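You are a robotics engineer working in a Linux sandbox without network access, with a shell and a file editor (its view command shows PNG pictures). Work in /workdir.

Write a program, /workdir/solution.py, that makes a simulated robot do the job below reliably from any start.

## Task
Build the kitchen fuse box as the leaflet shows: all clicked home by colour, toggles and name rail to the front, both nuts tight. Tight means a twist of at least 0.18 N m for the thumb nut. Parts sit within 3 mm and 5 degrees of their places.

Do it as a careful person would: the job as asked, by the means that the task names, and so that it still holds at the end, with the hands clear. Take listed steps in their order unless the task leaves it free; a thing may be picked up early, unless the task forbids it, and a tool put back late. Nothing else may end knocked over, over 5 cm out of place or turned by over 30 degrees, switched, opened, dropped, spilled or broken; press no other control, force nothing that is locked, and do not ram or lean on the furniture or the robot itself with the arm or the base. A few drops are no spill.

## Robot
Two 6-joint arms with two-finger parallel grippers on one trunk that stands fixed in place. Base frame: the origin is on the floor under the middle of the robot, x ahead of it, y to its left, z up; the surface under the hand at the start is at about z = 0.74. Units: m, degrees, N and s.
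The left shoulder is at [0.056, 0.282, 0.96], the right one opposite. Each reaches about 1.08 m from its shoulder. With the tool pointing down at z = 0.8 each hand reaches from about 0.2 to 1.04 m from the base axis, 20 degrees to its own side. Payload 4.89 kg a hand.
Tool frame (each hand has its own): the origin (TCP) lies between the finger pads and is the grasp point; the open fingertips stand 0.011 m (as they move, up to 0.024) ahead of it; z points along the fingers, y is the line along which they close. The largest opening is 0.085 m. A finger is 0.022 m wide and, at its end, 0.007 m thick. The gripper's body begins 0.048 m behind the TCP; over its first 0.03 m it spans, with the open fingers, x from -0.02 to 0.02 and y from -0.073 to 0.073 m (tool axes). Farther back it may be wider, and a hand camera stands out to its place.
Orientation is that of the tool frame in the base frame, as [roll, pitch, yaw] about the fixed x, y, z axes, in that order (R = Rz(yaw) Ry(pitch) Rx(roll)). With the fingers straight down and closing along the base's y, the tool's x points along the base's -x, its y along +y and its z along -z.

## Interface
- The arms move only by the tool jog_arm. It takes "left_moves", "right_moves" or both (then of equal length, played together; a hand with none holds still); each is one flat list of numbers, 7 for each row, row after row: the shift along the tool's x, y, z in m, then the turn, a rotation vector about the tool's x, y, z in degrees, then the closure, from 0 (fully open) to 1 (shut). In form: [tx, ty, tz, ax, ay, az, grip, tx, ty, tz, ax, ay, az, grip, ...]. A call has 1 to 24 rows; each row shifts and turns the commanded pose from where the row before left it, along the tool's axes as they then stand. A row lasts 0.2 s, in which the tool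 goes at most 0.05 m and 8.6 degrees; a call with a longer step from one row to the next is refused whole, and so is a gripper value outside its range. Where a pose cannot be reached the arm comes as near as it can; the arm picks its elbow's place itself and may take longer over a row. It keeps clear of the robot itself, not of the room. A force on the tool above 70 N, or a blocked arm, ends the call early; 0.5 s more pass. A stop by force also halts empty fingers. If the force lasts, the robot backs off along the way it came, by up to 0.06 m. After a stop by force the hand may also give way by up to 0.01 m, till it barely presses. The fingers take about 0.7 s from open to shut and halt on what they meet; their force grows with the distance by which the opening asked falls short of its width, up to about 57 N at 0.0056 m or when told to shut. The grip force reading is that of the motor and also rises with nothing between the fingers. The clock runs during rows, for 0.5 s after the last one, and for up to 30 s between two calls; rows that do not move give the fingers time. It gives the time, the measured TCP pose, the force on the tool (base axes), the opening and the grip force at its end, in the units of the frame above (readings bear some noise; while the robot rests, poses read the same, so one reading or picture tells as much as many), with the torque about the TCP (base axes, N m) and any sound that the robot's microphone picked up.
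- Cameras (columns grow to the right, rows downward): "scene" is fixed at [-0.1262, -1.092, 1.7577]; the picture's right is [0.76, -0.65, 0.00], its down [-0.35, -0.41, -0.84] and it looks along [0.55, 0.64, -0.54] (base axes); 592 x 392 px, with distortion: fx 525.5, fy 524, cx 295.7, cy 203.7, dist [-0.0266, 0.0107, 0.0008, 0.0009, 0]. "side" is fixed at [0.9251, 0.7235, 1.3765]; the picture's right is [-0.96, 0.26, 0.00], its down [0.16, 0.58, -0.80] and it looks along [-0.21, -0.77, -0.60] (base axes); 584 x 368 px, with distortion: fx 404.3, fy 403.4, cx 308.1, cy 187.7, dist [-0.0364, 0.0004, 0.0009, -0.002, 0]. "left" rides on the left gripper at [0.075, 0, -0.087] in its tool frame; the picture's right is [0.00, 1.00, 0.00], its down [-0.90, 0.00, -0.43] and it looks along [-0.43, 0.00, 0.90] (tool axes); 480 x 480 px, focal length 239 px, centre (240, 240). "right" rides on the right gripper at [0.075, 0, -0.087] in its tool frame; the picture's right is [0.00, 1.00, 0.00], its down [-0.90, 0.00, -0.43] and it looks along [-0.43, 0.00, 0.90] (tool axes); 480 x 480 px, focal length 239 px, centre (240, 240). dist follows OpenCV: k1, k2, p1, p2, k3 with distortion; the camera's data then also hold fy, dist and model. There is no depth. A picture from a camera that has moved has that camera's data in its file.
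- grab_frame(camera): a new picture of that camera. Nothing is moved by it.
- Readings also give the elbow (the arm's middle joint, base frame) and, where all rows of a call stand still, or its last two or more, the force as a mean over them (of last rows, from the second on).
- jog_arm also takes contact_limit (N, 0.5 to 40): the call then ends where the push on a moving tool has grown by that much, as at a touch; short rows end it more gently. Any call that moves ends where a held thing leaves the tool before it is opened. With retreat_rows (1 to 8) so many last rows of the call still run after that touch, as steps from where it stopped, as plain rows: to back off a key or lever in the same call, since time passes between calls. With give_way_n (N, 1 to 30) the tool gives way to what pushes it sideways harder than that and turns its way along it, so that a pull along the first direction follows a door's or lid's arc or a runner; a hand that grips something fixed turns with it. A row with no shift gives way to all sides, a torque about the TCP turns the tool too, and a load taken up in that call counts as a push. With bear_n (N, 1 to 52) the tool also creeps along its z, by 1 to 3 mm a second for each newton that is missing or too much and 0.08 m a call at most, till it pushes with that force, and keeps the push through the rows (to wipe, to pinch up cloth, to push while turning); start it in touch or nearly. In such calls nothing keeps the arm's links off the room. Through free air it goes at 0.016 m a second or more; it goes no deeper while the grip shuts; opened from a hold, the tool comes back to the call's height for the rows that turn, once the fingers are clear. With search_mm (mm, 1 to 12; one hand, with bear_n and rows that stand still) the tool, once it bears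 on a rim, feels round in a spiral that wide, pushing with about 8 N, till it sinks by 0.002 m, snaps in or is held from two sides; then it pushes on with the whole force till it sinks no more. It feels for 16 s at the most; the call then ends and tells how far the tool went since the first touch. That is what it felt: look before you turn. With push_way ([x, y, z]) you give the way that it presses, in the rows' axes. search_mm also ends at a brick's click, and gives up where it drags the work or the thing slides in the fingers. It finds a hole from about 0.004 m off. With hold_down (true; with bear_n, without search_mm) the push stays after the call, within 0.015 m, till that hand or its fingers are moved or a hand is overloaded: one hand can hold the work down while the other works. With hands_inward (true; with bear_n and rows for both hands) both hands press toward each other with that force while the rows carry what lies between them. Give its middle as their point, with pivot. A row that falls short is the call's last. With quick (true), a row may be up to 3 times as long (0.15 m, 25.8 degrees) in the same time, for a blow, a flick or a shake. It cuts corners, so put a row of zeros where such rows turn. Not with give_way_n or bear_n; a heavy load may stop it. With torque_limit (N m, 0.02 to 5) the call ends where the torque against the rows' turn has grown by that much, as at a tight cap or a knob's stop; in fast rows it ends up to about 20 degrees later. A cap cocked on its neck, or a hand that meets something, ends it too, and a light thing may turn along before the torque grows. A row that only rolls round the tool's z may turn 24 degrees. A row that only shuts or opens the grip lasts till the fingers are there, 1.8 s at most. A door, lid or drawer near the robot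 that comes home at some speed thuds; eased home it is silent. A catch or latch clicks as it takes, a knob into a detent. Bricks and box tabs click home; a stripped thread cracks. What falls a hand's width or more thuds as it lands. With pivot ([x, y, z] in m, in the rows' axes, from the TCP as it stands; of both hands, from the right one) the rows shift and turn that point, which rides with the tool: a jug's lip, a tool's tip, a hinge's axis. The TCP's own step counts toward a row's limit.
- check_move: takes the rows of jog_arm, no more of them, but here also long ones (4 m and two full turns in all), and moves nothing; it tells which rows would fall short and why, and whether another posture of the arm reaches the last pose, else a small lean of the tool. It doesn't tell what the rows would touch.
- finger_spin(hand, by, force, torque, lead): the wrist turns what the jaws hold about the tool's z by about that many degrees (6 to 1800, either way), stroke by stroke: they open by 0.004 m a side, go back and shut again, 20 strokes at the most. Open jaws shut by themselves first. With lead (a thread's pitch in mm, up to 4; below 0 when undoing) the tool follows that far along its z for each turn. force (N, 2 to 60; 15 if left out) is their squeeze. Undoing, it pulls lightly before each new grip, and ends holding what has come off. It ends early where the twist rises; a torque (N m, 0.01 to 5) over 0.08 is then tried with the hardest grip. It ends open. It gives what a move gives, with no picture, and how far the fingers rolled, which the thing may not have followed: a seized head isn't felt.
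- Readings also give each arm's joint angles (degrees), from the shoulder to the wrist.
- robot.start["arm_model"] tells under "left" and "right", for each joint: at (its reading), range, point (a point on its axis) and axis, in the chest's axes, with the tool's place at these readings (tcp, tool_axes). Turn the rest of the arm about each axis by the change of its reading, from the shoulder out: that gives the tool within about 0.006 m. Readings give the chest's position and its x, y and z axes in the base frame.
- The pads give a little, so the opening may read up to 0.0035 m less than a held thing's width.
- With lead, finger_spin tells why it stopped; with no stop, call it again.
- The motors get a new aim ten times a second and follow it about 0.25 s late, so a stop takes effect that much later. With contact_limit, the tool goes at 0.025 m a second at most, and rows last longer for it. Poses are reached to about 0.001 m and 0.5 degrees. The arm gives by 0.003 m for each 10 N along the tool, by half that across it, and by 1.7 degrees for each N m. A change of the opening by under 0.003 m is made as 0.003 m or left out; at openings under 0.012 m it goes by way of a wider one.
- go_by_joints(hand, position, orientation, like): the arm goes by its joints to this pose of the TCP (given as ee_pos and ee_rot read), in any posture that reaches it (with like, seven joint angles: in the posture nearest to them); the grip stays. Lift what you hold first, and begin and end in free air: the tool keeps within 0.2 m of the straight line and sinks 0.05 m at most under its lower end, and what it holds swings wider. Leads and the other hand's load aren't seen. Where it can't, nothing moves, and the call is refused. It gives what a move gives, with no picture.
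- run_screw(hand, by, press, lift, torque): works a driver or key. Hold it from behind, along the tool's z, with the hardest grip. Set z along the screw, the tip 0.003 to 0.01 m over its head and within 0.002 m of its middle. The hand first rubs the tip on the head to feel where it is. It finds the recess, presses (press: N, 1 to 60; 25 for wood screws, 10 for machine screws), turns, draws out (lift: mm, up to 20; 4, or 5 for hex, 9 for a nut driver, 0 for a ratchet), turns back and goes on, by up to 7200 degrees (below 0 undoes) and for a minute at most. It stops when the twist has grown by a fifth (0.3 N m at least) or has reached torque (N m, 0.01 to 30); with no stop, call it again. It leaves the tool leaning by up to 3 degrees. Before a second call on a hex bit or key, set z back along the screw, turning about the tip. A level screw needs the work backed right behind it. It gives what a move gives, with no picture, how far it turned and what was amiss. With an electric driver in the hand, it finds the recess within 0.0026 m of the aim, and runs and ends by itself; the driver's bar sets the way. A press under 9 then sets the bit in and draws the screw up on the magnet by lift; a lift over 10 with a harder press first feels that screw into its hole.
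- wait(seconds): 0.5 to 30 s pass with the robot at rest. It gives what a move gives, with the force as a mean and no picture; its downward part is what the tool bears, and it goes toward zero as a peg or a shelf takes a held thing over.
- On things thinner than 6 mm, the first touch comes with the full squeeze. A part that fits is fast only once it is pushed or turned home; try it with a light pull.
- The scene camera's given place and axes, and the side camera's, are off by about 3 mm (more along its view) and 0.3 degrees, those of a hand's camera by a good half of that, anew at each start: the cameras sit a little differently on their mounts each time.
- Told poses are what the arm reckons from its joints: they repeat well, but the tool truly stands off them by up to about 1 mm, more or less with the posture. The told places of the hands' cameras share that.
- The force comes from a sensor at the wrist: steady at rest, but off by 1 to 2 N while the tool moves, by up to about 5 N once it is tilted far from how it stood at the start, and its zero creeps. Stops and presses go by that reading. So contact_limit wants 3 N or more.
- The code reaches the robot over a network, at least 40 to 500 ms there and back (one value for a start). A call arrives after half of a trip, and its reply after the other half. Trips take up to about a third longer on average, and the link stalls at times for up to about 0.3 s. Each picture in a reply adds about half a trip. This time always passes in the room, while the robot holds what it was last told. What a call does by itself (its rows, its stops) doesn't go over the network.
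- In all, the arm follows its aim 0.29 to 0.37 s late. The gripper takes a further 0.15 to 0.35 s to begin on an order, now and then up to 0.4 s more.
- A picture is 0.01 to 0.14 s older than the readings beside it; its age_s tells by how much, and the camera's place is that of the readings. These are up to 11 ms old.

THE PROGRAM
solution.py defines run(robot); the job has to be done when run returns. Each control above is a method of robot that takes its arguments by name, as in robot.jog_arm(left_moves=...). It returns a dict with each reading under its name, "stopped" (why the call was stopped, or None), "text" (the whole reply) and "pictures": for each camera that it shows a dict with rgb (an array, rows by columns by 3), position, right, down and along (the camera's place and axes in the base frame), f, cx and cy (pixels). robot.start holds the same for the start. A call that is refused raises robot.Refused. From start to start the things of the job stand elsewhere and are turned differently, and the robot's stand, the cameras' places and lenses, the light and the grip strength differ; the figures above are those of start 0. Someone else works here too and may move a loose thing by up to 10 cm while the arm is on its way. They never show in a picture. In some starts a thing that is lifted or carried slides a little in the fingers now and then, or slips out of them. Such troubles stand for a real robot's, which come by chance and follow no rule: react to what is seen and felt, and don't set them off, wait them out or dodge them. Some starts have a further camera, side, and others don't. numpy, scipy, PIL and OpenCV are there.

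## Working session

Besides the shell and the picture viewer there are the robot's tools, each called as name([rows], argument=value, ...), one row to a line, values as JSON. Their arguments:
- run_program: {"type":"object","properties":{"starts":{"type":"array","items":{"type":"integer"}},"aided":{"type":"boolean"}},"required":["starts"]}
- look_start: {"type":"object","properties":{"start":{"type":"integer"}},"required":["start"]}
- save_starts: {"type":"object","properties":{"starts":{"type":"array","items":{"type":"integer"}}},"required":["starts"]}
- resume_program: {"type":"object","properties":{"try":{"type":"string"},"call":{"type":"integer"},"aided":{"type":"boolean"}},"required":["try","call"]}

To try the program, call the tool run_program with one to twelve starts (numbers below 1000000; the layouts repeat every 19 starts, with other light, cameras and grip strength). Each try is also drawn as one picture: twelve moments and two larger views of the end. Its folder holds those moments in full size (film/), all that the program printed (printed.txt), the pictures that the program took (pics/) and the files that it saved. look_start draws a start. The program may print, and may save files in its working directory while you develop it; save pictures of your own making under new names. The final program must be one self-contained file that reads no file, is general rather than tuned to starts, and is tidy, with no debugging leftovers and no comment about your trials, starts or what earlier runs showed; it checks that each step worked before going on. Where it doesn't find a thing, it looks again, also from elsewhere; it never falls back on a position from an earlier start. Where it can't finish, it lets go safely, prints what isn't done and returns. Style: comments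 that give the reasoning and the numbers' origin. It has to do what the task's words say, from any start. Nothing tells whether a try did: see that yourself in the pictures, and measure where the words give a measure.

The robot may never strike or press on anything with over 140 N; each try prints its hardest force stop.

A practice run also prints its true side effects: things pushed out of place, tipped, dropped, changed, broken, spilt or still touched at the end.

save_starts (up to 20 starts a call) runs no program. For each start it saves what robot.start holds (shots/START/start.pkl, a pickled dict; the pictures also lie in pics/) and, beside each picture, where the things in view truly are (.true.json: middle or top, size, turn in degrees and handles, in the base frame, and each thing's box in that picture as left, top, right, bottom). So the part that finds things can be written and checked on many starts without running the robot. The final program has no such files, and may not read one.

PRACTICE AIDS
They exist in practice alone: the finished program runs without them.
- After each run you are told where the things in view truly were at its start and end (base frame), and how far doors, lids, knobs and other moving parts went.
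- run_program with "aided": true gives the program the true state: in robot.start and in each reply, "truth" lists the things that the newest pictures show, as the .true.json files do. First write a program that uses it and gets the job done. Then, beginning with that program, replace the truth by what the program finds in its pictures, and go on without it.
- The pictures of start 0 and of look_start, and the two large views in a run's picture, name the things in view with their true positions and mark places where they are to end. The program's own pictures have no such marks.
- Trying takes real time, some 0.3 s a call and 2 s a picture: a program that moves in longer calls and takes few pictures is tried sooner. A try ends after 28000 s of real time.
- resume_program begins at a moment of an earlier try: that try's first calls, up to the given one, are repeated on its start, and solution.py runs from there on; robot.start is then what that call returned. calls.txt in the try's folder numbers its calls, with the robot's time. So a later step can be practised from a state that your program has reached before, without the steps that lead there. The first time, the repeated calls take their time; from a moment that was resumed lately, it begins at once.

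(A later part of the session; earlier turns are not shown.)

```bash
cd /workdir; cat src/a_geom.py src/b_parts.py src/c_arm.py
```

```text
import collections
import contextlib
import dataclasses
import functools
import itertools

import cv2
import numpy as np
from scipy.spatial import ConvexHull
from scipy.spatial.transform import Rotation

# Lengths are mm and angles degrees throughout; only the robot's own calls are in m. A pose is a 4 x 4 matrix.
X, Y, Z = np.eye(3)


# ---------------------------------------------------------------------------------------------------- poses

def turn(vector):
    """The rotation matrix of a rotation vector in degrees."""
    return cv2.Rodrigues(np.radians(np.asarray(vector, float)))[0]


def turn_of(rotation):
    """The rotation vector, in degrees, of a rotation matrix."""
    return np.degrees(Rotation.from_matrix(rotation[:3, :3]).as_rotvec())


def pose(place=(0, 0, 0), rotation=None):
    result = np.eye(4)
    result[:3, 3] = place
    if rotation is not None:
        result[:3, :3] = rotation
    return result


def inverse(frame):
    return pose(-frame[:3, :3].T @ frame[:3, 3], frame[:3, :3].T)


def apply(frame, points):
    return np.asarray(points, float) @ frame[:3, :3].T + frame[:3, 3]


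def shifted(frame, by):
    return pose(frame[:3, 3] + by, frame[:3, :3])


def turned(frame, vector, about):
    """The frame turned by a rotation vector (world axes) about a point."""
    rotation = turn(vector)
    return pose(about + rotation @ (frame[:3, 3] - about), rotation @ frame[:3, :3])


def apart(a, b):
    """The distance and the angle between two poses."""
    cosine = (np.trace(a[:3, :3].T @ b[:3, :3]) - 1) / 2
    return np.linalg.norm(a[:3, 3] - b[:3, 3]), np.degrees(np.arccos(np.clip(cosine, -1, 1)))


def unit(vector):
    return np.asarray(vector, float) / (np.linalg.norm(vector, axis=-1, keepdims=True) + 1e-12)


# ---------------------------------------------------------------------------------------------------- shapes

def box(xs, ys, zs, colour):
    return np.array(list(itertools.product(xs, ys, zs)), float), colour


def prism(xs, outline, colour):
    """A convex outline in y and z, drawn out along x."""
    return np.array([(x, y, z) for x in xs for y, z in outline], float), colour


def cylinder(x, y, radius, zs, colour, sides=20):
    angles = (np.arange(sides) + 0.5) * 2 * np.pi / sides
    return np.array([(x + radius * np.cos(a), y + radius * np.sin(a), z) for z in zs for a in angles]), colour


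def both(span):
    """A span and its mirror image."""
    return [tuple(span), (-span[1], -span[0])]


class Shape:
    """A rigid thing as a union of coloured convex solids, with what ray casting and edge fitting need of it."""

    def __init__(self, solids, spacing=3.0):
        planes, self.first, edges = [], [], []
        self.first_corner = np.cumsum([0] + [len(corners) for corners, _ in solids[:-1]])
        for (corners, _), offset in zip(solids, self.first_corner):
            hull = ConvexHull(corners)
            self.first.append(sum(map(len, planes)))
            planes.append(hull.equations[np.unique(hull.equations.round(4) + 0.0, axis=0, return_index=True)[1]])
            for i, (triangle, neighbours) in enumerate(zip(hull.simplices, hull.neighbors)):
                for k, j in enumerate(neighbours):
                    if i < j and hull.equations[i, :3] @ hull.equations[j, :3] < 0.9999:
                        edges.append(np.delete(triangle, k) + offset)
        self.solid_of = np.repeat(np.arange(len(solids)), [len(p) for p in planes])
        self.normals, self.offsets = np.vstack(planes)[:, :3], np.vstack(planes)[:, 3]
        self.colours = np.array([COLOURS[colour] for _, colour in solids], float)
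        self.names = np.array([colour for _, colour in solids])
        self.corners = np.vstack([corners for corners, _ in solids])
        self.low, self.high = self.corners.min(0), self.corners.max(0)
        self.middle, self.radius = (self.low + self.high) / 2, np.linalg.norm(self.high - self.low) / 2
        # Points along the edges, without those that lie buried in another solid or come twice.
        ends, shares = [], []
        for a, b in edges:
            count = int(np.linalg.norm(self.corners[b] - self.corners[a]) / spacing + 0.4)
            ends += [(a, b)] * count
            shares += list((np.arange(count) + 0.5) / max(count, 1))
        ends, shares = np.array(ends), np.array(shares)[:, None]
        points = self.corners[ends[:, 0]] * (1 - shares) + self.corners[ends[:, 1]] * shares
        keep = np.unique(points.round(1) + 0.0, axis=0, return_index=True)[1]
        keep = np.sort(keep[self.distance(points[keep]) > -0.05])
        self.ends, self.shares, self.edge_points = ends[keep], shares[keep], points[keep]
        self.edge_ways = unit(self.corners[self.ends[:, 1]] - self.corners[self.ends[:, 0]])

    def distance(self, points):
        """How far the points are outside (never overrated); below zero inside."""
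        return np.maximum.reduceat(points @ self.normals.T + self.offsets, self.first, axis=1).min(1)

    def cast(self, origin, ways):
        """For rays from one origin: how far each goes to its first hit (inf for none) and which face that is."""
        slope = ways @ self.normals.T
        slope[np.abs(slope) < 1e-9] = 1e-9
        reach = -(self.normals @ origin + self.offsets) / slope
        entries = np.where(slope < 0, reach, -np.inf)
        enter = np.maximum.reduceat(entries, self.first, axis=1)
        leave = np.minimum.reduceat(np.where(slope > 0, reach, np.inf), self.first, axis=1)
        enter[(enter > leave) | (enter < 0)] = np.inf
        solid = enter.argmin(1)
        return enter.min(1), np.where(self.solid_of == solid[:, None], entries, -np.inf).argmax(1)


# ---------------------------------------------------------------------------------------------------- the kit
# All sizes were measured by fitting these solids to close pictures taken from many sides. The box's frame has its
# origin on the mat under the middle of the base, x along the rail (to the right, seen from the front), y to the
# back and z up. Each part's frame has the same axes when the part is home, and its origin under the part's middle.

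# What the cameras show for each material in middling light, on a face that looks up.
COLOURS = dict(white=(198, 200, 202), plate=(180, 184, 187), wall=(186, 188, 188), cover=(195, 196, 192),
               wood=(142, 127, 104), steel=(148, 154, 160), dark=(94, 98, 104), black=(50, 51, 53), mat=(64, 92, 76),
               table=(150, 160, 155), blue=(60, 103, 178), green=(64, 126, 72), yellow=(218, 179, 49),
               red=(164, 67, 64), grey=(119, 124, 132), orange=(205, 116, 56), brass=(135, 115, 62), screw=(66, 64, 64))
ROW = ["yellow", "blue", "blue", "grey", "grey", "red"]  # the breakers after the leakage switch, as on the leaflet
PITCH = 18  # of the breakers on the rail
PLATE = 25.5  # the top of the base's plate, on which bars, breakers and cover sit
TABLE = -10.7  # the table's top
STUD_X, STUD_TOP, COVER_TOP = 100, 98.5, PLATE + 61


def base_solids():
    solids = [box((-130, 130), (-90, 90), (0, 17), "wood"), box((-117.6, 117.6), (-77.6, 77.6), (17, PLATE), "plate"),
              box((-73, 73), (-17.5, 17.5), (PLATE, 32.2), "steel")]
    print_depth = (PLATE - 1, PLATE + 0.1)
    for side, colour in ((-1, "blue"), (1, "green")):
        solids += [box((side * 73, side * 79.7), (-21.8, 21.8), (PLATE, 45.3), "dark"),
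                   cylinder(side * STUD_X, 0, 8, (PLATE, 83), "plate", 12),
                   cylinder(side * STUD_X, 0, 3, (83, STUD_TOP), "steel", 8),
                   box((side * 30, side * 60), (55, 63), print_depth, colour)]
        # A bar's holder: two U-shaped walls, 3 thick and 6 high.
        solids += [box(np.add(xs, side * 45), (48.5, 69.5), (PLATE, 31.4), "wall") for xs in both((35.5, 38.5))]
        solids += [box(np.add(xs, side * 45), np.add(ys, 59), (PLATE, 31.4), "wall")
                   for xs in both((12.2, 35.5)) for ys in both((7.5, 10.5))]
    solids.append(box((-71.7, -36.7), (-71.4, -60.6), print_depth, "white"))
    for i, colour in enumerate(ROW):
        solids.append(box(np.add((-35.7, -18.7), i * PITCH), (-71.4, -60.6), print_depth, colour))
    return solids


def device_solids(half, colour):
    """A breaker or the leakage switch: two feet, a body with the busbar's slot in front, a nose, toggle and screws."""
    xs, nose = (-half, half), half - 0.5
    solids = [box((1 - half, half - 1), ys, (0, 6.5), "white") for ys in both((18.1, 41.1))]
    solids += [box(xs, ys, (32, 43.8), "white") for ys in ((-41.1, -34.8), (-31.3, -22.5), (22.5, 41.1))]
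    solids += [cylinder(x, 32, 3.2, (43, 44), "black", 8) for x in ((0,) if half < 10 else (-9, 9))]
    return solids + [box(xs, (-41.1, 41.1), (6.5, 32), "white"), box((-nose, nose), (-22.5, 22.5), (32, 65.8), colour),
                     box((3 - nose, nose - 3), (-15.5, -8.5), (65.8, 72), "black")]


def cover_solids():
    """A lid with a window, two square holes and the name rail, on four walls."""
    lid = (58, 61)
    solids = [box((-118, 118), ys, lid, "cover") for ys in both((23.7, 78))]
    solids += [box(xs, ys, lid, "cover") for xs in both((73, 118)) for ys in both((4.2, 23.7))]
    solids += [box(xs, (-4.2, 4.2), lid, "cover") for xs in both((73, 95.7)) + both((104.1, 118))]
    solids += [box(xs, (-78, 78), (0, lid[0]), "cover") for xs in both((115.5, 118))]
    solids += [box((-115.5, 115.5), ys, (0, lid[0]), "cover") for ys in both((75.5, 78))]
    return solids + [box((-73, 73), (-51.8, -36), (61, 72.8), "dark"),
                     box((-71, 71), (-49.5, -38.3), (72, 72.9), "white")]


class Kind:
    """A kind of part.

    shape: its looks; plain: the same without details too small to show their colour. bulk: its outer form, for collisions. centre: its centre of mass, roughly.
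    zones: where it can be pinched, as (axis of the pinch, low corner, high corner); the first is the zone by which
    it is put home. twins: the turns that leave it looking and working the same. entry: the way into its place, as
    offsets from there. caught: from this height over its place on, it is caught between the sides that guide it.
    """

    def __init__(self, name, solids, bulk, centre, zones, twins=(), entry=(), caught=0):
        self.name, self.solids, self.centre, self.zones = name, solids, np.array(centre, float), zones
        self.entry, self.caught = np.array(entry, float), caught
        self.shape = Shape(solids)
        self.plain = Shape([solid for solid in solids if solid[1] != "screw"])
        self.bulk = Shape(bulk or solids, spacing=7)
        self.twins = [np.eye(4)] + [turned(np.eye(4), vector, self.shape.middle) for vector in twins]
        self.round = name == "thumb nut"
        self.rests = self.find_rests()

    def find_rests(self):
        """The poses in which it can lie on a level top at z = 0: upright first, then the steadiest."""
        hull, rests = ConvexHull(self.bulk.corners), []
        planes = hull.equations[np.unique(hull.equations.round(4) + 0.0, axis=0, return_index=True)[1]]
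        for plane in planes:
            down = plane[:3]
            axis = np.cross(down, -Z)
            angle = np.degrees(np.arctan2(np.linalg.norm(axis), -down[2]))
            rest = pose(rotation=turn(180 * Y if down[2] > 0.999999 else unit(axis) * angle))
            centre = apply(rest, self.centre)
            rest = shifted(rest, (-centre[0], -centre[1], -plane[3]))
            corners = apply(rest, self.bulk.corners)
            footing = -ConvexHull(corners[corners[:, 2] < 0.01, :2]).equations[:, 2].max()
            tipping = np.degrees(np.arctan2(footing, centre[2] - plane[3]))
            upright = down[2] < -0.999999
            twin_known = any(np.allclose(apply(twin, down) - twin[:3, 3], -other[2, :3], atol=0.01)
                             for twin in self.twins for _, other in rests)
            if (tipping > 9 or upright) and not twin_known:
                rests.append((1000 if upright else tipping, rest))
        return [rest for _, rest in sorted(rests, key=lambda item: -item[0])]


def device(name, half, colour):
    xs = (-half, half)
    bulk = [box(xs, (-41, 41), (0, 44), "white"), box(xs, (-22.5, 22.5), (44, 66), colour),
            box((3.2 - half, half - 3.2), (-15.4, -8.6), (66, 72.5), "black")]
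    zones = [(1, (-half, -22.5, 44), (half, 22.5, 66)), (0, (-half, -30, 8), (half, 41, 44)),
             (0, (-half, -22.5, 25), (half, 22.5, 66)), (2, (-half, 23, 0), (half, 41, 44)),
             (2, (-half, -41, 0), (half, -23, 44))]
    # It goes down 4 mm to the right of its place till it is beside its left neighbour, and only then closes the gap.
    return Kind(name, device_solids(half, colour), bulk, (0, 0, 30), zones, entry=[(4, 0, 82), (4, 0, 25), (0, 0, 23)], caught=4.5)


def bar(name, colour):
    """A holder with rounded edges, which make it look a little smaller, under a brass strip with seven screws."""
    solids = [box((-34.7, 34.7), (-6.8, 6.8), (0.2, 17.8), colour), box((-31.9, 31.9), (-3.9, 3.9), (17.8, 22), "brass")]
    solids += [box((x - 2.1, x + 2.1), (-2.1, 2.1), (21.9, 22.1), "screw") for x in 8.6 * np.arange(-3, 4)]
    bulk = [box((-35, 35), (-7, 7), (0, 18), colour), box((-32, 32), (-4, 4), (18, 22), "brass")]
    zones = [(1, (-35, -7, 0), (35, 7, 18)), (0, (-35, -7, 0), (35, 7, 18)), (2, (-32, -4, 0), (32, 4, 22))]
    return Kind(name, solids, bulk, (0, 0, 10.5), zones, [180 * Z], entry=[(0, 0, 32), (0, 0, 13)], caught=4)


SWITCH = device("earth leakage switch", 17.5, "white")
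BREAKERS = {colour: device(colour + " breaker", 8.5, colour) for colour in dict.fromkeys(ROW)}
NEUTRAL_BAR, EARTH_BAR = bar("neutral bar", "blue"), bar("earth bar", "green")
BUSBAR = Kind("busbar", [box((-71.3, 71.3), (-13, 13), (8, 11.8), "orange"), box((-71.3, 71.3), (-13, -6.1), (11.8, 21), "orange"),
                         box((-68, 68), (8.1, 9.9), (0, 8), "brass")], None, (0, -2, 11),
              [(1, (-71, -13, 12), (71, -6, 21)), (1, (-71, -13, 8), (71, 13, 12)), (2, (-71, -13, 8), (71, -6, 21))],
              entry=[(0, -4, 45), (0, 0, 15)], caught=6)
BUSBAR.rests[0] = pose(12.5 * Z)  # upright, it hangs by its flange in a slotted rest
COVER = Kind("cover", cover_solids(), None, (0, -2, 42), [(1, (-73, -52, 61), (73, -36, 73))],
             entry=[(0, 0, 92), (0, 0, 23)], caught=6)
# A nut is turned by its upper half, so that the fingers pass over the breakers beside it.
NUT = Kind("thumb nut", [cylinder(0, 0, 13.5, (0, 14), "black", 24)], [cylinder(0, 0, 13.6, (0, 14), "black", 12)],
           (0, 0, 7), [(1, (-6, -13.5, 6.5), (6, 13.5, 14)), (1, (-6, -13.5, 0), (6, 13.5, 14))],
           [180 * Y, *np.outer(range(30, 360, 30), Z)], entry=[(0, 0, 27), (0, 0, 18)], caught=10.5)
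BASE = Kind("base", base_solids(), None, (0, 0, 15), [])

# The leaflet's steps in their order, each with the part's place in the box's frame.
STEPS = [(NEUTRAL_BAR, (-45, 59, PLATE)), (EARTH_BAR, (45, 59, PLATE)), (SWITCH, (-54, 0, PLATE)),
         *[(BREAKERS[colour], (-27 + i * PITCH, 0, PLATE)) for i, colour in enumerate(ROW)],
         (BUSBAR, (0, -42, PLATE + 36)), (COVER, (0, 0, PLATE)),
         (NUT, (-STUD_X, 0, COVER_TOP)), (NUT, (STUD_X, 0, COVER_TOP))]

# The workplace, in the box's frame: table, wiring board with the busbar's slotted rest, and the bench to the right.
FURNITURE = [box((-410, 410), (-390, 700), (-50, TABLE), "table"), box((-399.5, 399.5), (-140, 199.5), (TABLE, 0), "mat"),
             box((-390, -240), (-83, -71.3), (0, 20.7), "wood"), box((-390, -240), (-68.7, -62), (0, 20.7), "wood")]
BENCH = [box((428, 1200), (-138, 700), (124, 160), "steel"), box((440, 1200), (-120, 700), (-700, 124), "wall"),
         box((520, 1200), (-100, 700), (160, 215), "wall")]
# The leaflet leans back by 30 degrees; this wedge holds all of the space behind the board where it may stand.
LEAFLET = [prism((-270, 270), [(214, TABLE), (372, 262), (560, 262), (560, TABLE)], "cover")]
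WORKPLACE = Shape(FURNITURE + BENCH, spacing=40)


# ---------------------------------------------------------------------------------------------------- the arms
# Link lengths are those of robot.start["arm_model"]. The left arm is the mirror image of the right one.

SHOULDER = np.array([60.0, -420.0, 960.0])
UPPER_ARM, FOREARM, SIDE_STEP, WRIST_LINK, TOOL_LENGTH = 425.0, 392.0, 134.0, 100.0, 242.1
# The joints' ranges, narrowed to keep the arm in front and its fifth joint off the singular ends, and a reserve
# for corrections. The elbow's is large because near full stretch a millimetre takes several degrees.
JOINT_LOW, JOINT_HIGH = np.array([-100, -60, 4, -60, 15, -174]), np.array([100, 108, 160, 250, 165, 174])
RESERVE = np.array([2, 2, 9, 3, 3, 4])
OPEN = 85.0
DOWN = turn(180 * Y)  # fingers down, camera toward the robot
# The camera in the tool's frame; its axes are the picture's right, the picture's down and the way it looks.
CAMERA = pose((75, 0, -87), Rotation.from_matrix([[0, -0.9023, -0.4311], [1, 0, 0], [0, -0.4311, 0.9023]]).as_matrix())


def mirror(side):
    return np.array([1.0, 1.0 if side == "right" else -1.0, 1.0])


def dot(a, b):
    return np.einsum("...i,...i", a, b)


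def joints_for(side, tools):
    """The joint angles for one or many tool poses, elbow up; NaN where the arm is too short."""
    x, z, place = (tools[..., :3, k] * mirror(side) for k in (0, 2, 3))
    wrist = place - TOOL_LENGTH * z - SHOULDER
    with np.errstate(invalid="ignore"):
        swing = np.arctan2(wrist[..., 1], wrist[..., 0]) - np.arcsin(SIDE_STEP / np.hypot(wrist[..., 0], wrist[..., 1]))
        outward = np.stack([np.cos(swing), np.sin(swing), 0 * swing], -1)
        across = np.cross(Z, outward)
        link = unit(np.cross(z, across))
        far, high = dot(wrist - WRIST_LINK * link, outward), (wrist - WRIST_LINK * link)[..., 2]
        elbow = np.arccos((far ** 2 + high ** 2 - UPPER_ARM ** 2 - FOREARM ** 2) / (2 * UPPER_ARM * FOREARM))
        lift = np.arctan2(far, high) - np.arctan2(FOREARM * np.sin(elbow), UPPER_ARM + FOREARM * np.cos(elbow))
        nod = lift + elbow + np.arctan2(link[..., 2], dot(link, outward))
        roll = np.arctan2(dot(np.cross(x, link), z), -dot(link, x))
        return np.degrees(np.stack([swing, lift, elbow, nod, np.arccos(dot(z, across)), roll], -1))


def in_range(joints, reserves=1.0):
    return ((joints >= JOINT_LOW + reserves * RESERVE) & (joints <= JOINT_HIGH - reserves * RESERVE)).all(-1)


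def posture(side, joints):
    """For joint angles: the tool's pose, and balls (centre, radius) that cover the arm's links."""
    swing, lift, elbow, nod, lean, roll = np.radians(joints)
    outward = np.array([np.cos(swing), np.sin(swing), 0])
    across = np.array([-outward[1], outward[0], 0])
    knee = SHOULDER + UPPER_ARM * (np.sin(lift) * outward + np.cos(lift) * Z)
    first = knee + FOREARM * (np.sin(lift + elbow) * outward + np.cos(lift + elbow) * Z)
    rise = nod - lift - elbow
    link = np.cos(rise) * outward + np.sin(rise) * Z
    z = np.cos(lean) * across + np.sin(lean) * (np.sin(rise) * outward - np.cos(rise) * Z)
    x = -np.cos(roll) * link - np.sin(roll) * np.cross(z, link)
    second = first + SIDE_STEP * across + WRIST_LINK * link
    rods = [(SHOULDER + 138 * across, knee + 138 * across, 62, 7), (knee, knee + 138 * across, 62, 3),
            (knee + 7 * across, first + 7 * across, 41, 16), (first - 5 * across, first + 127 * across, 42, 8),
            (second - 112 * link, second + 10 * link, 42, 8), (second - 20 * z, second + 70 * z, 42, 6)]
    balls = np.vstack([np.c_[np.linspace(a, b, count) * mirror(side), np.full(count, r)] for a, b, r, count in rods])
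    x, z = x * mirror(side), z * mirror(side)
    return pose((second + TOOL_LENGTH * z * mirror(side)) * mirror(side), np.stack([x, np.cross(z, x), z], 1)), balls


def reach_of_tips(opening):
    """How far the fingertips stand ahead of the TCP: they swing on links 57.5 long, from 11 when open to 24."""
    return np.sqrt(57.5 ** 2 - (opening / 2 - 5.5) ** 2) - 33


def hand_solids(opening):
    """The hand in the tool's frame, as measured in pictures of it; the fingers come first."""
    tip, inner = reach_of_tips(opening), opening / 2
    fingers, links = [], []
    for s in (-1, 1):
        fingers += [box((-11, 11), (s * inner, s * (inner + 7.2)), (tip - 37.5, tip), "black"),
                    prism((-8, 8), [(s * (inner + y), tip - z) for y, z in ((7, 7), (11.5, 11), (13, 38), (7, 38))], "black")]
        knuckle, outer = np.array([inner + 7.7, tip - 47]), np.array([inner + 25.7, tip - 53.5])
        for half, rod in ((19.5, [knuckle, (13.2, -80)]), (13, [knuckle, outer, (inner + 22, -92), (30, -88)])):
            outline = [(s * (y + dy), z + dz) for y, z in rod for dy, dz in ((7.5, 3), (3, 7.5), (-3, 7.5), (-7.5, 3), (0, -7))]
            links.append(prism((-half, half), outline, "black"))
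    return fingers + links + [
        box((-20, 20), (-26, 26), (-90, -48), "black"), cylinder(0, 0, 40.5, (-175, -84), "black", 12),
        box((-57, -34), (-19, 19), (-126, -84), "black"), box((-47, -38), (-7, 7), (-175, -150), "black")]


CAMERA_BODY = [(np.array([(x, y, z) for y in (-17, 17) for x, z in ((62, -93), (88, -79), (100, -106), (74, -123))], float), "black"),
               box((36, 74), (-8, 8), (-134, -106), "black")]


def skin(solids, spacing):
    """Points about that far apart all over the outside of some solids, their corners included."""
    corners, cloud = np.vstack([corners for corners, _ in solids]), []
    for points, _ in solids:
        for a, b, c in points[ConvexHull(points).simplices]:
            count = int(max(np.linalg.norm([b - a, c - b, a - c], axis=1)) / spacing * 2) + 1
            u, v = np.nonzero(np.add.outer(np.arange(count + 1), np.arange(count + 1)) <= count)
            cloud.append(a + np.outer(u / count, b - a) + np.outer(v / count, c - a))
    cloud = np.vstack([corners] + cloud)
    keep = np.unique(np.round(cloud / spacing), axis=0, return_index=True)[1]
    cloud = np.unique(np.vstack([corners, cloud[keep]]).round(2), axis=0)
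    return cloud[Shape(solids, spacing=50).distance(cloud) > -0.1]


@functools.lru_cache(maxsize=None)
def hand_points(opening):
    """Points all over the hand, closest together on the fingers, for collision tests. The opening is in whole mm."""
    solids = hand_solids(opening)
    return np.vstack([skin(solids[:4], 6), skin(solids[4:] + CAMERA_BODY, 17)])


class Obstacles:
    """Convex solids in the robot's frame, for asking how near points come to any of them."""

    def __init__(self, placed):
        self.planes, low, high = [], [], []
        for shape, frame in placed:
            normals = shape.normals @ frame[:3, :3].T
            self.planes += np.split(np.c_[normals, shape.offsets - normals @ frame[:3, 3]], shape.first[1:])
            corners = apply(frame, shape.corners)
            low.append(np.minimum.reduceat(corners, shape.first_corner))
            high.append(np.maximum.reduceat(corners, shape.first_corner))
        self.low, self.high = np.vstack(low), np.vstack(high)

    def clearance(self, points, radii=0.0, enough=25.0):
        """The least distance of points (or balls) from the solids, or enough if it is more than that."""
        reach = enough + np.reshape(radii, (-1, 1))
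        near = np.flatnonzero(((self.low < (points + reach).max(0)) & (self.high > (points - reach).min(0))).all(1))
        if not len(near):
            return enough
        planes = np.vstack([self.planes[i] for i in near])
        first = np.cumsum([0] + [len(self.planes[i]) for i in near[:-1]])
        distances = np.maximum.reduceat(planes[:, :3] @ points.T + planes[:, 3:], first)
        return min(enough, (distances.min(0) - radii).min())
```

```bash
cd /workdir; cat src/d_motion.py src/f_plan.py src/g_world.py
```

```text
# ---------------------------------------------------------------------------------------------------- moving

ROW_LENGTH, ROW_TURN = 47.0, 8.3  # a little under what a row allows


class Trouble(Exception):
    """Something went otherwise than planned; it calls for a new look and another try."""


class Slipped(Trouble):
    """The part has left the fingers."""


class GiveUp(Exception):
    """The job cannot be finished."""


def between(a, b, count):
    """That many poses on the straight way from a to b, b included."""
    vector = turn_of(b[:3, :3] @ a[:3, :3].T)
    return [pose(a[:3, 3] + s * (b[:3, 3] - a[:3, 3]), turn(s * vector) @ a[:3, :3]) for s in np.arange(1, count + 1) / count]


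def by_joints(side, start, goal, length, angle):
    """Postures on the way on which all joints turn evenly, at most that far apart; goal included, start not."""
    first, last = joints_for(side, start), joints_for(side, goal)
    distance, turning = apart(start, goal)
    count = int(max(distance / length, turning / angle, np.abs(last - first).max() / angle / 1.5)) + 1
    while True:
        postures = [posture(side, first + (last - first) * s) for s in np.arange(count + 1) / count]
        steps = np.array([apart(a[0], b[0]) for a, b in zip(postures, postures[1:])]).max(0) / (length, angle)
        if steps.max() <= 1:
            return postures[1:]
        count = int(count * steps.max()) + 1


def raised(side, tool, points, level):
    """The tool lifted till all its points are above a level, and drawn in if the arm is too short up there."""
    tool = shifted(tool, max(0, level - apply(tool, points)[:, 2].min()) * Z)
    for _ in range(12):
        if in_range(joints_for(side, tool), 0.5):
            return tool
        tool = shifted(tool, 15 * unit((SHOULDER * mirror(side) - tool[:3, 3]) * (1, 1, 0)))
    return None


def room_at(obstacles, tool, balls, points, enough=25.0):
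    """The free room round the hand's points and the arm's links; the links, being less well known, need 5 more."""
    return min(obstacles.clearance(apply(tool, points), enough=enough), obstacles.clearance(balls[:, :3], balls[:, 3] + 5, enough))


def route(side, start, goal, points, obstacles, floor):
    """The lowest way from one pose to another that keeps clear of things, as a list of poses to pass.

    Fast rows cut corners, so 16 mm of room are asked for, except close to an end that has less itself.
    """
    ends = [(end, obstacles.clearance(apply(end, points))) for end in (start, goal)]
    best, best_lack = None, np.inf
    for height in (-100, 70, 125, 190, 290):
        stops = [start] + [raised(side, end, points, floor + height) for end in (start, goal)] + [goal]
        if any(stop is None for stop in stops):
            continue
        stops = [stop for stop, following in zip(stops, stops[1:]) if max(apart(stop, following)) > 0.01] + [goal]
        lack = 0
        for a, b in zip(stops, stops[1:]):
            for tool, balls in by_joints(side, a, b, 22, 8):
                wanted = min(16, *(room - 1 + 0.12 * apart(end, tool)[0] for end, room in ends))
                lack = max(lack, wanted - room_at(obstacles, tool, balls, points))
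                if lack >= best_lack:
                    break
        if lack < best_lack:
            best, best_lack = stops, lack
        if lack <= 0:
            break
    if best_lack > 8:
        raise Trouble("there is no free way for the %s hand" % side)
    return best


class Arm:
    """One arm and its latest readings. Moves start from the measured pose, so that errors do not add up."""

    def __init__(self, robot, side):
        self.robot, self.side = robot, side
        self.closure = 0.0  # as last ordered
        self.mount = CAMERA  # the camera's true place in the tool's frame
        self.load, self.hold, self.width = None, None, 0  # the part in the fingers, its pose in the tool's frame, its width
        self.heard = ""
        self.read(robot.start)

    def read(self, reply):
        rotation = Rotation.from_euler("xyz", reply[self.side + "_ee_rot"], degrees=True).as_matrix()
        self.locate(pose(np.multiply(reply[self.side + "_ee_pos"], 1000), rotation))
        self.force = np.array(reply.get(self.side + "_mean force", reply[self.side + "_contact_force"]), float)
        self.torque = np.array(reply[self.side + "_moment"], float)
        self.opening = 1000 * reply[self.side + "_opening"]
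        self.heard += "".join(line for line in reply["text"].splitlines() if line.startswith("heard"))

    def locate(self, tool):
        self.tool = tool
        if self.load is not None:
            self.load.frame = tool @ self.hold

    def clicked(self):
        return "snap" in self.heard or "click" in self.heard

    def points(self):
        """Points all over the hand and its load, in the tool's frame."""
        points = hand_points(round(self.opening))
        return points if self.load is None else np.vstack([points, apply(self.hold, self.load.kind.bulk.edge_points)])

    def send(self, rows, **options):
        """Plays rows of shift, turn and closure. Returns why they ended early, or None."""
        rows = np.array(rows, float) / (1000, 1000, 1000, 1, 1, 1, 1)
        for i in range(0, len(rows), 24):
            reply = self.robot.jog_arm(**{self.side + "_moves": rows[i:i + 24].ravel().tolist()}, **options)
            self.read(reply)
            if self.load is not None and self.opening < self.width - 4:
                raise Slipped("the %s has left the fingers" % self.load.kind.name)
            if reply["stopped"] or "out of reach" in reply["text"]:
                return reply["stopped"] or "out of reach"
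        return None

    def follow(self, path, **options):
        """Goes through poses that lie a row apart at most."""
        steps = [inverse(a) @ b for a, b in zip([self.tool] + path, path)]
        return self.send([[*step[:3, 3], *turn_of(step), self.closure] for step in steps], **options)

    def line(self, goal, step=ROW_LENGTH, **options):
        distance, angle = apart(self.tool, goal)
        return self.follow(between(self.tool, goal, int(max(distance / step, angle / ROW_TURN)) + 1), **options)

    def shift(self, by, step=6, **options):
        """Moves the commanded pose, which under load runs ahead of the measured one."""
        count = int(np.linalg.norm(by) / step) + 1
        return self.send([[*(self.tool[:3, :3].T @ by / count), 0, 0, 0, self.closure]] * count, **options)

    def rest(self, **options):
        """Stands still for two rows, which gives the force as a mean."""
        return self.send([[0, 0, 0, 0, 0, 0, self.closure]] * 2, **options)

    def set_opening(self, opening):
        self.closure = float(np.clip(1 - opening / OPEN, 0, 1))
        self.send([[0, 0, 0, 0, 0, 0, self.closure]])

    def travel(self, goal, obstacles, floor, opening=None):
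        """Goes to a pose through free air; empty fingers take up their new opening on the way."""
        points = self.points() if opening is None else np.vstack([self.points(), hand_points(round(opening))])
        stops = route(self.side, self.tool, goal, points, obstacles, floor)
        path = []
        for a, b in zip(stops, stops[1:]):
            leg = [tool for tool, _ in by_joints(self.side, a, b, ROW_LENGTH, ROW_TURN)]
            path += leg + leg[-1:]  # a still row at each corner lets the arm catch up
        if opening is not None:
            self.closure = 1 - opening / OPEN
        stopped = self.follow(path or [goal])
        if stopped:
            raise Trouble("the %s hand was stopped on its way: %s" % (self.side, stopped))


def leaning(leans, headings, rolls):
    """Tool orientations: fingers down, rolled, then leant toward each heading."""
    return np.array([turn(lean * (turn(heading * Z) @ X)) @ turn(roll * Z) @ DOWN
                     for lean in leans for heading in (headings if lean else [0]) for roll in rolls])


VIEWS = leaning((0, 12, 24, 36, 48), range(0, 360, 45), range(0, 360, 30))


def effort(arm, joints):
    """How much the arm has to move to get to these joint angles, in degrees of the slowest joint."""
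    return np.abs(joints - joints_for(arm.side, arm.tool)).max(-1)


def view_of(arm, obstacles, target, distance, way=-Z):
    """A pose, with its cost, in which the camera sees a point clear of the fingers and about along a way.

    What the hand leaves free of the picture is wider than high, so its width should lie along the board.
    """
    tools = np.tile(np.eye(4), (len(VIEWS), 1, 1))
    tools[:, :3, :3] = VIEWS
    sights = VIEWS @ turn(-9 * Y) @ Z  # toward the middle of what the hand leaves free
    tools[:, :3, 3] = target - distance * sights - VIEWS @ CAMERA[:3, 3]
    joints = joints_for(arm.side, tools)
    costs = 6 * np.degrees(np.arccos(np.clip(sights @ way, -1, 1))) + 260 * np.abs(VIEWS[:, 0, 1]) + effort(arm, joints)
    costs[~in_range(joints, 2)] = np.inf
    for i in np.argsort(costs)[:60]:
        if costs[i] < np.inf and room_at(obstacles, *posture(arm.side, joints[i]), hand_points(round(OPEN))) > 20:
            return costs[i], tools[i]
    return np.inf, None


# ---------------------------------------------------------------------------------------------------- planning
# A part is moved by a grasp that suits both where it lies and where it is to go. Costs are in rough points: a
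# grasp from straight above on a broad face costs about 10, a lean of 45 degrees 18 more, a change of hands 30.

STANDOFF = 60  # the hand comes in along its fingers from this far; from there the part is in the picture's middle
RETREAT = 30  # and goes back at least this far when it has let go


class Grasps:
    """The ways to pinch a kind of part: tool poses in the part's frame, with width, cost and number of the zone."""

    def __init__(self, kind):
        tools, facts = [], []
        for zone, (axis, low, high) in enumerate(kind.zones):
            size, middle, y = np.subtract(high, low), np.add(low, high) / 2, np.eye(3)[axis]
            width, counts = size[axis], np.where(y, 1, np.ceil(size / 1.5))
            cells = np.array(list(itertools.product(*[((np.arange(n) + 0.5) / n - 0.5) * s for n, s in zip(counts, size)])))
            for angle in range(0, 360, 10):
                z = turn(angle * y) @ np.roll(y, 1)
                x, reach = np.cross(y, z), np.abs(z) @ size / 2
                depths = np.arange(3, min(2 * reach, 33) + 0.1, 1.5)
                sides, tips = (a.reshape(-1, 1) for a in np.meshgrid((0, -4, 4, -8, 8, -14, 14, -21, 21), depths - reach))
                covered = (np.abs(cells @ x - sides) < 11) & (cells @ z < tips) & (cells @ z > tips - 37.5)
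                area = covered.mean(1) * size.prod() / width
                # Weight and push turn a part in the fingers the more, the farther from the pads' patch they act.
                lever = middle + covered @ cells / np.maximum(covered.sum(1, keepdims=True), 1) - kind.centre
                cost = 2500 / np.maximum(area, 1) + 0.7 * np.abs(lever @ x) + 0.15 * np.abs(lever @ z) + 0.2 * np.abs(sides[:, 0])
                ends = middle + sides * x + tips * z
                corners = np.array([a * x + b * y for a in (-11, 0, 11) for b in (-width / 2 - 3, width / 2 + 3)])
                free = kind.bulk.distance((ends[:, None] + corners).reshape(-1, 3)).reshape(len(ends), -1).min(1) > 1.4
                for i in np.flatnonzero(free & (area >= 60)):
                    tools += [pose(ends[i] - reach_of_tips(width) * z, np.stack([s * x, s * y, z], 1)) for s in (1, -1)]
                    facts += [(width, cost[i], zone)] * 2
        self.tools, (self.widths, self.costs, self.zones) = np.array(tools), np.array(facts).T
        if kind.round:
            copies = [pose(rotation=turn(yaw * Z)) for yaw in range(0, 180, 30)]
            self.tools = np.concatenate([copy @ self.tools for copy in copies])
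            self.widths, self.costs, self.zones = (np.tile(a, len(copies)) for a in (self.widths, self.costs, self.zones))

    def skewed(self, frame, yaw, tilt):
        """The grasps, turned about the fingertips: round the vertical, and so that one finger stands higher."""
        tools, reach = frame @ self.tools, reach_of_tips(self.widths)[:, None]
        tips = tools[:, :3, 3] + reach * tools[:, :3, 2]
        tools[:, :3, :3] = turn(yaw * Z) @ tools[:, :3, :3] @ turn(tilt * X)
        tools[:, :3, 3] = tips - reach * tools[:, :3, 2]
        return inverse(frame) @ tools

    def lowest(self, frame):
        """For each grasp, the height of the hand's lowest point when the part has that pose."""
        heights, upward = np.empty(len(self.tools)), frame[2] @ self.tools
        for width in np.unique(self.widths):
            points = hand_points(round(width))
            points = points[ConvexHull(points).vertices]
            same = self.widths == width
            heights[same] = (upward[same, :3] @ points.T).min(1) + upward[same, 3]
        return heights


grasps_of = functools.lru_cache(maxsize=None)(Grasps)


def lean_of(tools):
    return np.degrees(np.arccos(np.clip(-tools[..., 2, 2], -1, 1)))


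def backed(tool, by):
    return shifted(tool, -by * tool[:3, 2])


def hand_room(side, kind, frame, grasp, width, obstacles, offsets, margins, retreat):
    """The least room round the hand as it takes or leaves a part, and the opening to do that with.

    Shut, the hand moves by the offsets. Open by one of the margins, it moves back along its fingers by the retreat.
    """
    tool, room = frame @ grasp, 6.0
    for shut in [tool] + [shifted(tool, offset) for offset in offsets]:
        joints = joints_for(side, shut)
        room = min(room, room_at(obstacles, *posture(side, joints), hand_points(round(width)), 6)) if in_range(joints, 0.8) else 0
        if room < 1.3:
            return 0, None
    if not in_range(joints_for(side, backed(tool, retreat)), 0.8):
        return 0, None
    best = (0, None)
    for margin in margins:
        opening = min(OPEN, round(width + margin))
        points = hand_points(opening)
        # The part's own edges are tested against the hand too: a corner could hide between the hand's points.
        own = min(kind.bulk.distance(apply(grasp, points)).min(), hand_shape(opening).distance(apply(inverse(grasp), kind.bulk.edge_points)).min())
        open_room = min(room, 2 * own, *(obstacles.clearance(apply(backed(tool, by), points), enough=6) for by in range(0, retreat + 1, 10)))
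        if open_room > best[0] + 0.5:
            best = (open_room, opening)
        if open_room >= room:
            break
    return best if best[0] >= 1.3 else (0, None)


@functools.lru_cache(maxsize=None)
def hand_shape(opening):
    return Shape(hand_solids(opening) + CAMERA_BODY, spacing=50)


@dataclasses.dataclass
class Move:
    arm: Arm
    part: "Part"
    approach: np.ndarray  # the tool's pose in the part's frame before the fingers shut
    grasp: np.ndarray  # and after
    width: float
    target: np.ndarray  # the part's pose at the end
    opening: float  # of the fingers before they take the part
    release: float  # and after they have let go
    seats: bool  # whether the target is the part's place in the box
    cost: float


# Where no hand can come square to a part, it comes askew, and the shutting fingers turn the part.
SKEWS = sorted(itertools.product((0, -10, 10, -20, 20, -32, 32, -45, 45), (0, -10, 10, -20, 20)),
               key=lambda skew: abs(skew[0]) + 1.5 * abs(skew[1]))[1:]


def best_move(arms, busy, part, targets, obstacles, seats, unrest, skew):
    """The cheapest move of a part to one of the targets, each a pose and its cost; None if there is none.

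    unrest: how much chance is mixed into the costs, so that a failed try is not simply repeated.
    """
    kind, grasps = part.kind, grasps_of(part.kind)

    def costs_at(frame):
        leans = lean_of(frame @ grasps.tools)
        free = grasps.lowest(frame) > apply(frame, kind.bulk.corners)[:, 2].min() + 1.3
        return np.where(free & (leans < 82), 0.3 * leans + 0.02 * np.maximum(leans - 30, 0) ** 2, np.inf)

    def postures(side, tools):
        joints = joints_for(side, tools)
        clear_of_trunk = (tools[:, 0, 3] - TOOL_LENGTH * tools[:, 0, 2] > 300)
        return joints, in_range(joints) & clear_of_trunk

    costs = grasps.costs + costs_at(part.frame) + unrest * np.random.default_rng(round(unrest)).random(len(grasps.costs))
    # Askew, the pads meet a part at places that lie apart; more than 26 mm would take those off the pads.
    approaches = grasps.skewed(part.frame, *skew)
    costs[grasps.widths * np.sin(np.radians(np.hypot(skew[0], 3 * skew[1]).clip(0, 90))) > 26] = np.inf
    if seats:
        # The push that clicks a part home should come along the fingers; a nut needs the tool on its axis.
        leans = lean_of(grasps.tools)
        fitting = (leans < 1) & (np.abs(grasps.tools[:, :2, 3]).max(1) < 0.1) if kind.round else leans < 31
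        costs = np.where(fitting & (grasps.zones == 0), costs + 2 * leans, np.inf)
    options, by_tilt = [], {}
    for a, arm in enumerate(arms):
        usable = np.flatnonzero(costs < np.inf)
        first, reached = postures(arm.side, part.frame @ approaches[usable])
        usable, first = usable[reached], first[reached]
        for t, (target, extra) in enumerate(targets):
            tilt = tuple(target[2].round(3))
            if tilt not in by_tilt:
                by_tilt[tilt] = costs_at(target)
            both_ends = by_tilt[tilt][usable] < np.inf
            chosen, start = usable[both_ends], first[both_ends]
            last, reached = postures(arm.side, target @ grasps.tools[chosen])
            total = (costs[chosen] + by_tilt[tilt][chosen] + extra + (0 if arm is busy else 30)
                     + 0.03 * effort(arm, start) + 0.04 * np.abs(last - start).max(1))
            options.append(np.c_[total, np.full(len(chosen), a), np.full(len(chosen), t), chosen][reached])
    options = np.vstack(options)
    best, best_cost, taking, tests = None, np.inf, {}, 0
    for cost, a, t, i in options[np.argsort(options[:, 0])]:
        if cost >= best_cost or tests > (2500 if best is None else 150):
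            break
        arm, target, approach, grasp, width = arms[int(a)], targets[int(t)][0], approaches[int(i)], grasps.tools[int(i)], grasps.widths[int(i)]
        if (a, i) not in taking:
            taking[a, i] = hand_room(arm.side, kind, part.frame, approach, width, obstacles, (15 * Z, 35 * Z),
                                     (16, 9, 26, 38) if any(skew) else (16, 9), STANDOFF)
            tests += 1
        if taking[a, i][0]:
            entry = kind.entry @ target[:3, :3].T if seats else (30 * Z,)
            leaving = hand_room(arm.side, kind, target, grasp, width, obstacles, entry, (10, 5), RETREAT)
            tests += 1
            cost += 30 / taking[a, i][0] + 30 / max(leaving[0], 1e-9) - 10
            if leaving[0] and cost < best_cost:
                best, best_cost = Move(arm, part, approach, grasp, width, target, taking[a, i][1], leaving[1], seats, cost), cost
                best.facts = str(skew) + ' cost %.0f tests %d/%d room %.1f %.1f zone %d' % (cost, tests, len(options), taking[a, i][0], leaving[0], grasps.zones[int(i)])  #D
    return best


# ---------------------------------------------------------------------------------------------------- what lies where

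MAT = 740 - TABLE  # the top of the wiring board, from the table's height as the task gives it
SEEN, SURE = 0.45, 0.62  # scores from which a part counts as found, and as needing no better explanation
# Till the box is found, the hands stay above everything; while a part is missing, above the tallest part.
EVERYTHING = Shape([box((250, 1500), (-900, 900), (0, MAT + 210), "table")], spacing=500)
ANY_PART = Shape([box((-410, 410), (-390, 215), (TABLE, 85), "table")], spacing=500)
BEHIND = Shape(LEAFLET, spacing=200)


class Part:
    def __init__(self, kind, frame, score):
        self.kind, self.frame, self.score = kind, frame, score


def separation(a, b):
    return b.kind.bulk.distance(apply(inverse(b.frame) @ a.frame, a.kind.bulk.edge_points)).min()


def clash(a, b):
    """Whether two parts would take up the same room."""
    def reaches_into(one, other):
        core = 0.6 * one.kind.bulk.edge_points + 0.4 * one.kind.centre
        return other.kind.bulk.distance(apply(inverse(other.frame) @ one.frame, core)).min() < -1

    near = np.linalg.norm(apply(a.frame, a.kind.shape.middle) - apply(b.frame, b.kind.shape.middle)) < a.kind.shape.radius + b.kind.shape.radius
    return near and (reaches_into(a, b) or reaches_into(b, a))


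def level(frame):
    """The level pose on the mat that has the same place and heading."""
    return pose((*frame[:2, 3], MAT), turn(np.degrees(np.arctan2(frame[1, 0], frame[0, 0])) * Z))


class World:
    """What the pictures have told so far: the workplace, the box as far as it is built, and the loose parts."""

    def __init__(self):
        self.site = None  # the pose of the furniture, which is that of the box when first seen
        self.box = Part(BASE, None, 0)
        self.parts = []
        self.needed = collections.Counter(kind for kind, _ in STEPS)
        self.last_seen = None  # where a part went missing

    def missing(self, score=SEEN):
        return self.needed - collections.Counter(part.kind for part in self.parts if part.score >= score)

    def lose(self, part):
        self.parts.remove(part)
        self.last_seen = apply(part.frame, part.kind.centre)

    def build_in(self, part, place):
        """From now on the part belongs to the box, and helps to tell where that is."""
        solids = self.box.kind.solids + [(apply(place, corners), colour) for corners, colour in part.kind.solids]
        self.box.kind = Kind("box", solids, None, BASE.centre, [])
        self.parts.remove(part)
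        self.needed[part.kind] -= 1

    def scene(self, *without):
        return [(WORKPLACE, self.site)] + [(p.kind.shape, p.frame) for p in [self.box] + self.parts if p not in without]

    def obstacles(self, without=None, unknown=False):
        if self.site is None:
            return Obstacles([(EVERYTHING, np.eye(4))])
        fixed = [WORKPLACE, BEHIND] + [ANY_PART] * unknown
        return Obstacles([(shape, self.site) for shape in fixed] + [(p.kind.bulk, p.frame) for p in [self.box] + self.parts if p is not without])

    def find_box(self, picture):
        """Searches the whole picture for the box."""
        overhead, kind = Overhead(picture, (250, -550), (1250, 550), MAT), self.box.kind
        score, share, frame = best_of(fit_lying(picture, kind, frame, [(WORKPLACE, frame if self.site is None else self.site)])
                                      for _, frame in overhead.matches(kind, 0, 3))
        log('find_box %.2f %.2f' % (score, share), frame[:3, 3])  #D
        if score > SEEN and share > 0.6:
            self.box.frame, self.box.score = level(frame), score

    def follow_box(self, picture):
        """Corrects the box's pose by a picture that shows a part of it. It is loose and may have been nudged."""
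        shape, scene = self.box.kind.shape, self.scene(self.box)
        start = level(self.box.frame)
        score, share, frame = judged(picture, self.box.kind, fit(picture, shape, start, scene, (2.5, 2.5, 0.7, 0.15, 0.15, 1), 5), scene)
        if score < 0.5:
            wider = fit(picture, shape, fit(picture, shape, start, scene, (8, 8, 0.5, 0.1, 0.1, 4), 16), scene, (3, 3, 0.7, 0.15, 0.15, 2), 5)
            other = judged(picture, self.box.kind, wider, scene)
            if other[0] > score + 0.12:
                score, share, frame = other
        log('   box %.2f %.2f' % (score, share), (inverse(self.site) @ frame)[:3, 3], turn_of(inverse(self.site) @ frame))  #D
        if score < 0.25:
            self.box.score = 0
            raise Trouble("the box is not where it was")
        self.box.frame = frame

    def review(self, picture, chosen):
        """Corrects the pose of the chosen part, and looks anew for any part that is not where it was."""
        for part in list(self.parts):
            scene = self.scene(part)
            if np.linalg.norm(part.frame[:3, 3] - chosen.frame[:3, 3]) < 130:
                score, share, frame = judged(picture, part.kind, part.frame, scene)
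                if part is chosen or (share > 0.7 and score < 0.3):
                    score, share, frame = fit_lying(picture, part.kind, part.frame, scene, 7)
                    log('   review', part.kind.name, '%.2f %.2f' % (score, share), (frame - part.frame)[:3, 3], turn_of(frame @ inverse(part.frame)))  #D
                    if score < (0.38 if part is chosen else 0.3):
                        self.lose(part)
                    else:
                        part.frame, part.score = frame, max(score, part.score)
        if self.missing():
            self.search(picture)

    def search(self, picture, thorough=False):
        """Looks for the parts that are missing or in doubt; thoroughly, also in every way that they may have fallen."""
        doubtful = [part for part in self.parts if part.score < SURE]
        scene, wanted = self.scene(*doubtful), self.missing(SURE)
        self.parts = [part for part in self.parts if part not in doubtful]
        corners, found = apply(self.site, [(-450, -430, 0), (450, 300, 0)]), []
        for floor in (0, 28, 70) if thorough else (0,):
            overhead = Overhead(picture, corners.min(0), corners.max(0), MAT + floor)
            for kind in wanted:
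                for rest, lying in enumerate(kind.rests):
                    # Left to themselves, parts stand upright or lie on their steadiest side.
                    if not thorough and rest > {SWITCH: 2, NEUTRAL_BAR: 1, EARTH_BAR: 1}.get(kind, 0):
                        break
                    for match, frame in overhead.matches(kind, rest, self.needed[kind] + 2):
                        if match > 0.55:
                            found.append((match, Part(kind, frame, 0)))
        tries = collections.Counter()
        for _, part in sorted(found, key=lambda item: -item[0]):
            part.frame = rested(picture, part.kind, part.frame, scene)[0]
            on_table = part.frame[2, 3] > MAT + TABLE - 15
            if tries[part.kind] < (12 if thorough else 5) and on_table and not any(clash(part, other) for other in self.parts):
                tries[part.kind] += 1
                part.score, share, part.frame = fit_lying(picture, part.kind, part.frame, scene)
                part.score *= min(1, 0.3 + share) * (share > 0.5)
        # The best explanations come first, and each of the others has to hold with those in the scene.
        for part in sorted(doubtful + [part for _, part in found], key=lambda part: -part.score):
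            if part.score >= SEEN and self.missing()[part.kind] and not any(clash(part, other) for other in [self.box] + self.parts):
                if part in doubtful or min(judged(picture, part.kind, part.frame, self.scene())[:2]) > 0.42:
                    self.parts.append(part)
                    if part not in doubtful: log('   found', part.kind.name, '%.2f' % part.score, apply(inverse(self.site) @ part.frame, part.kind.shape.middle), 'up', part.frame[2, :3])  #D
```

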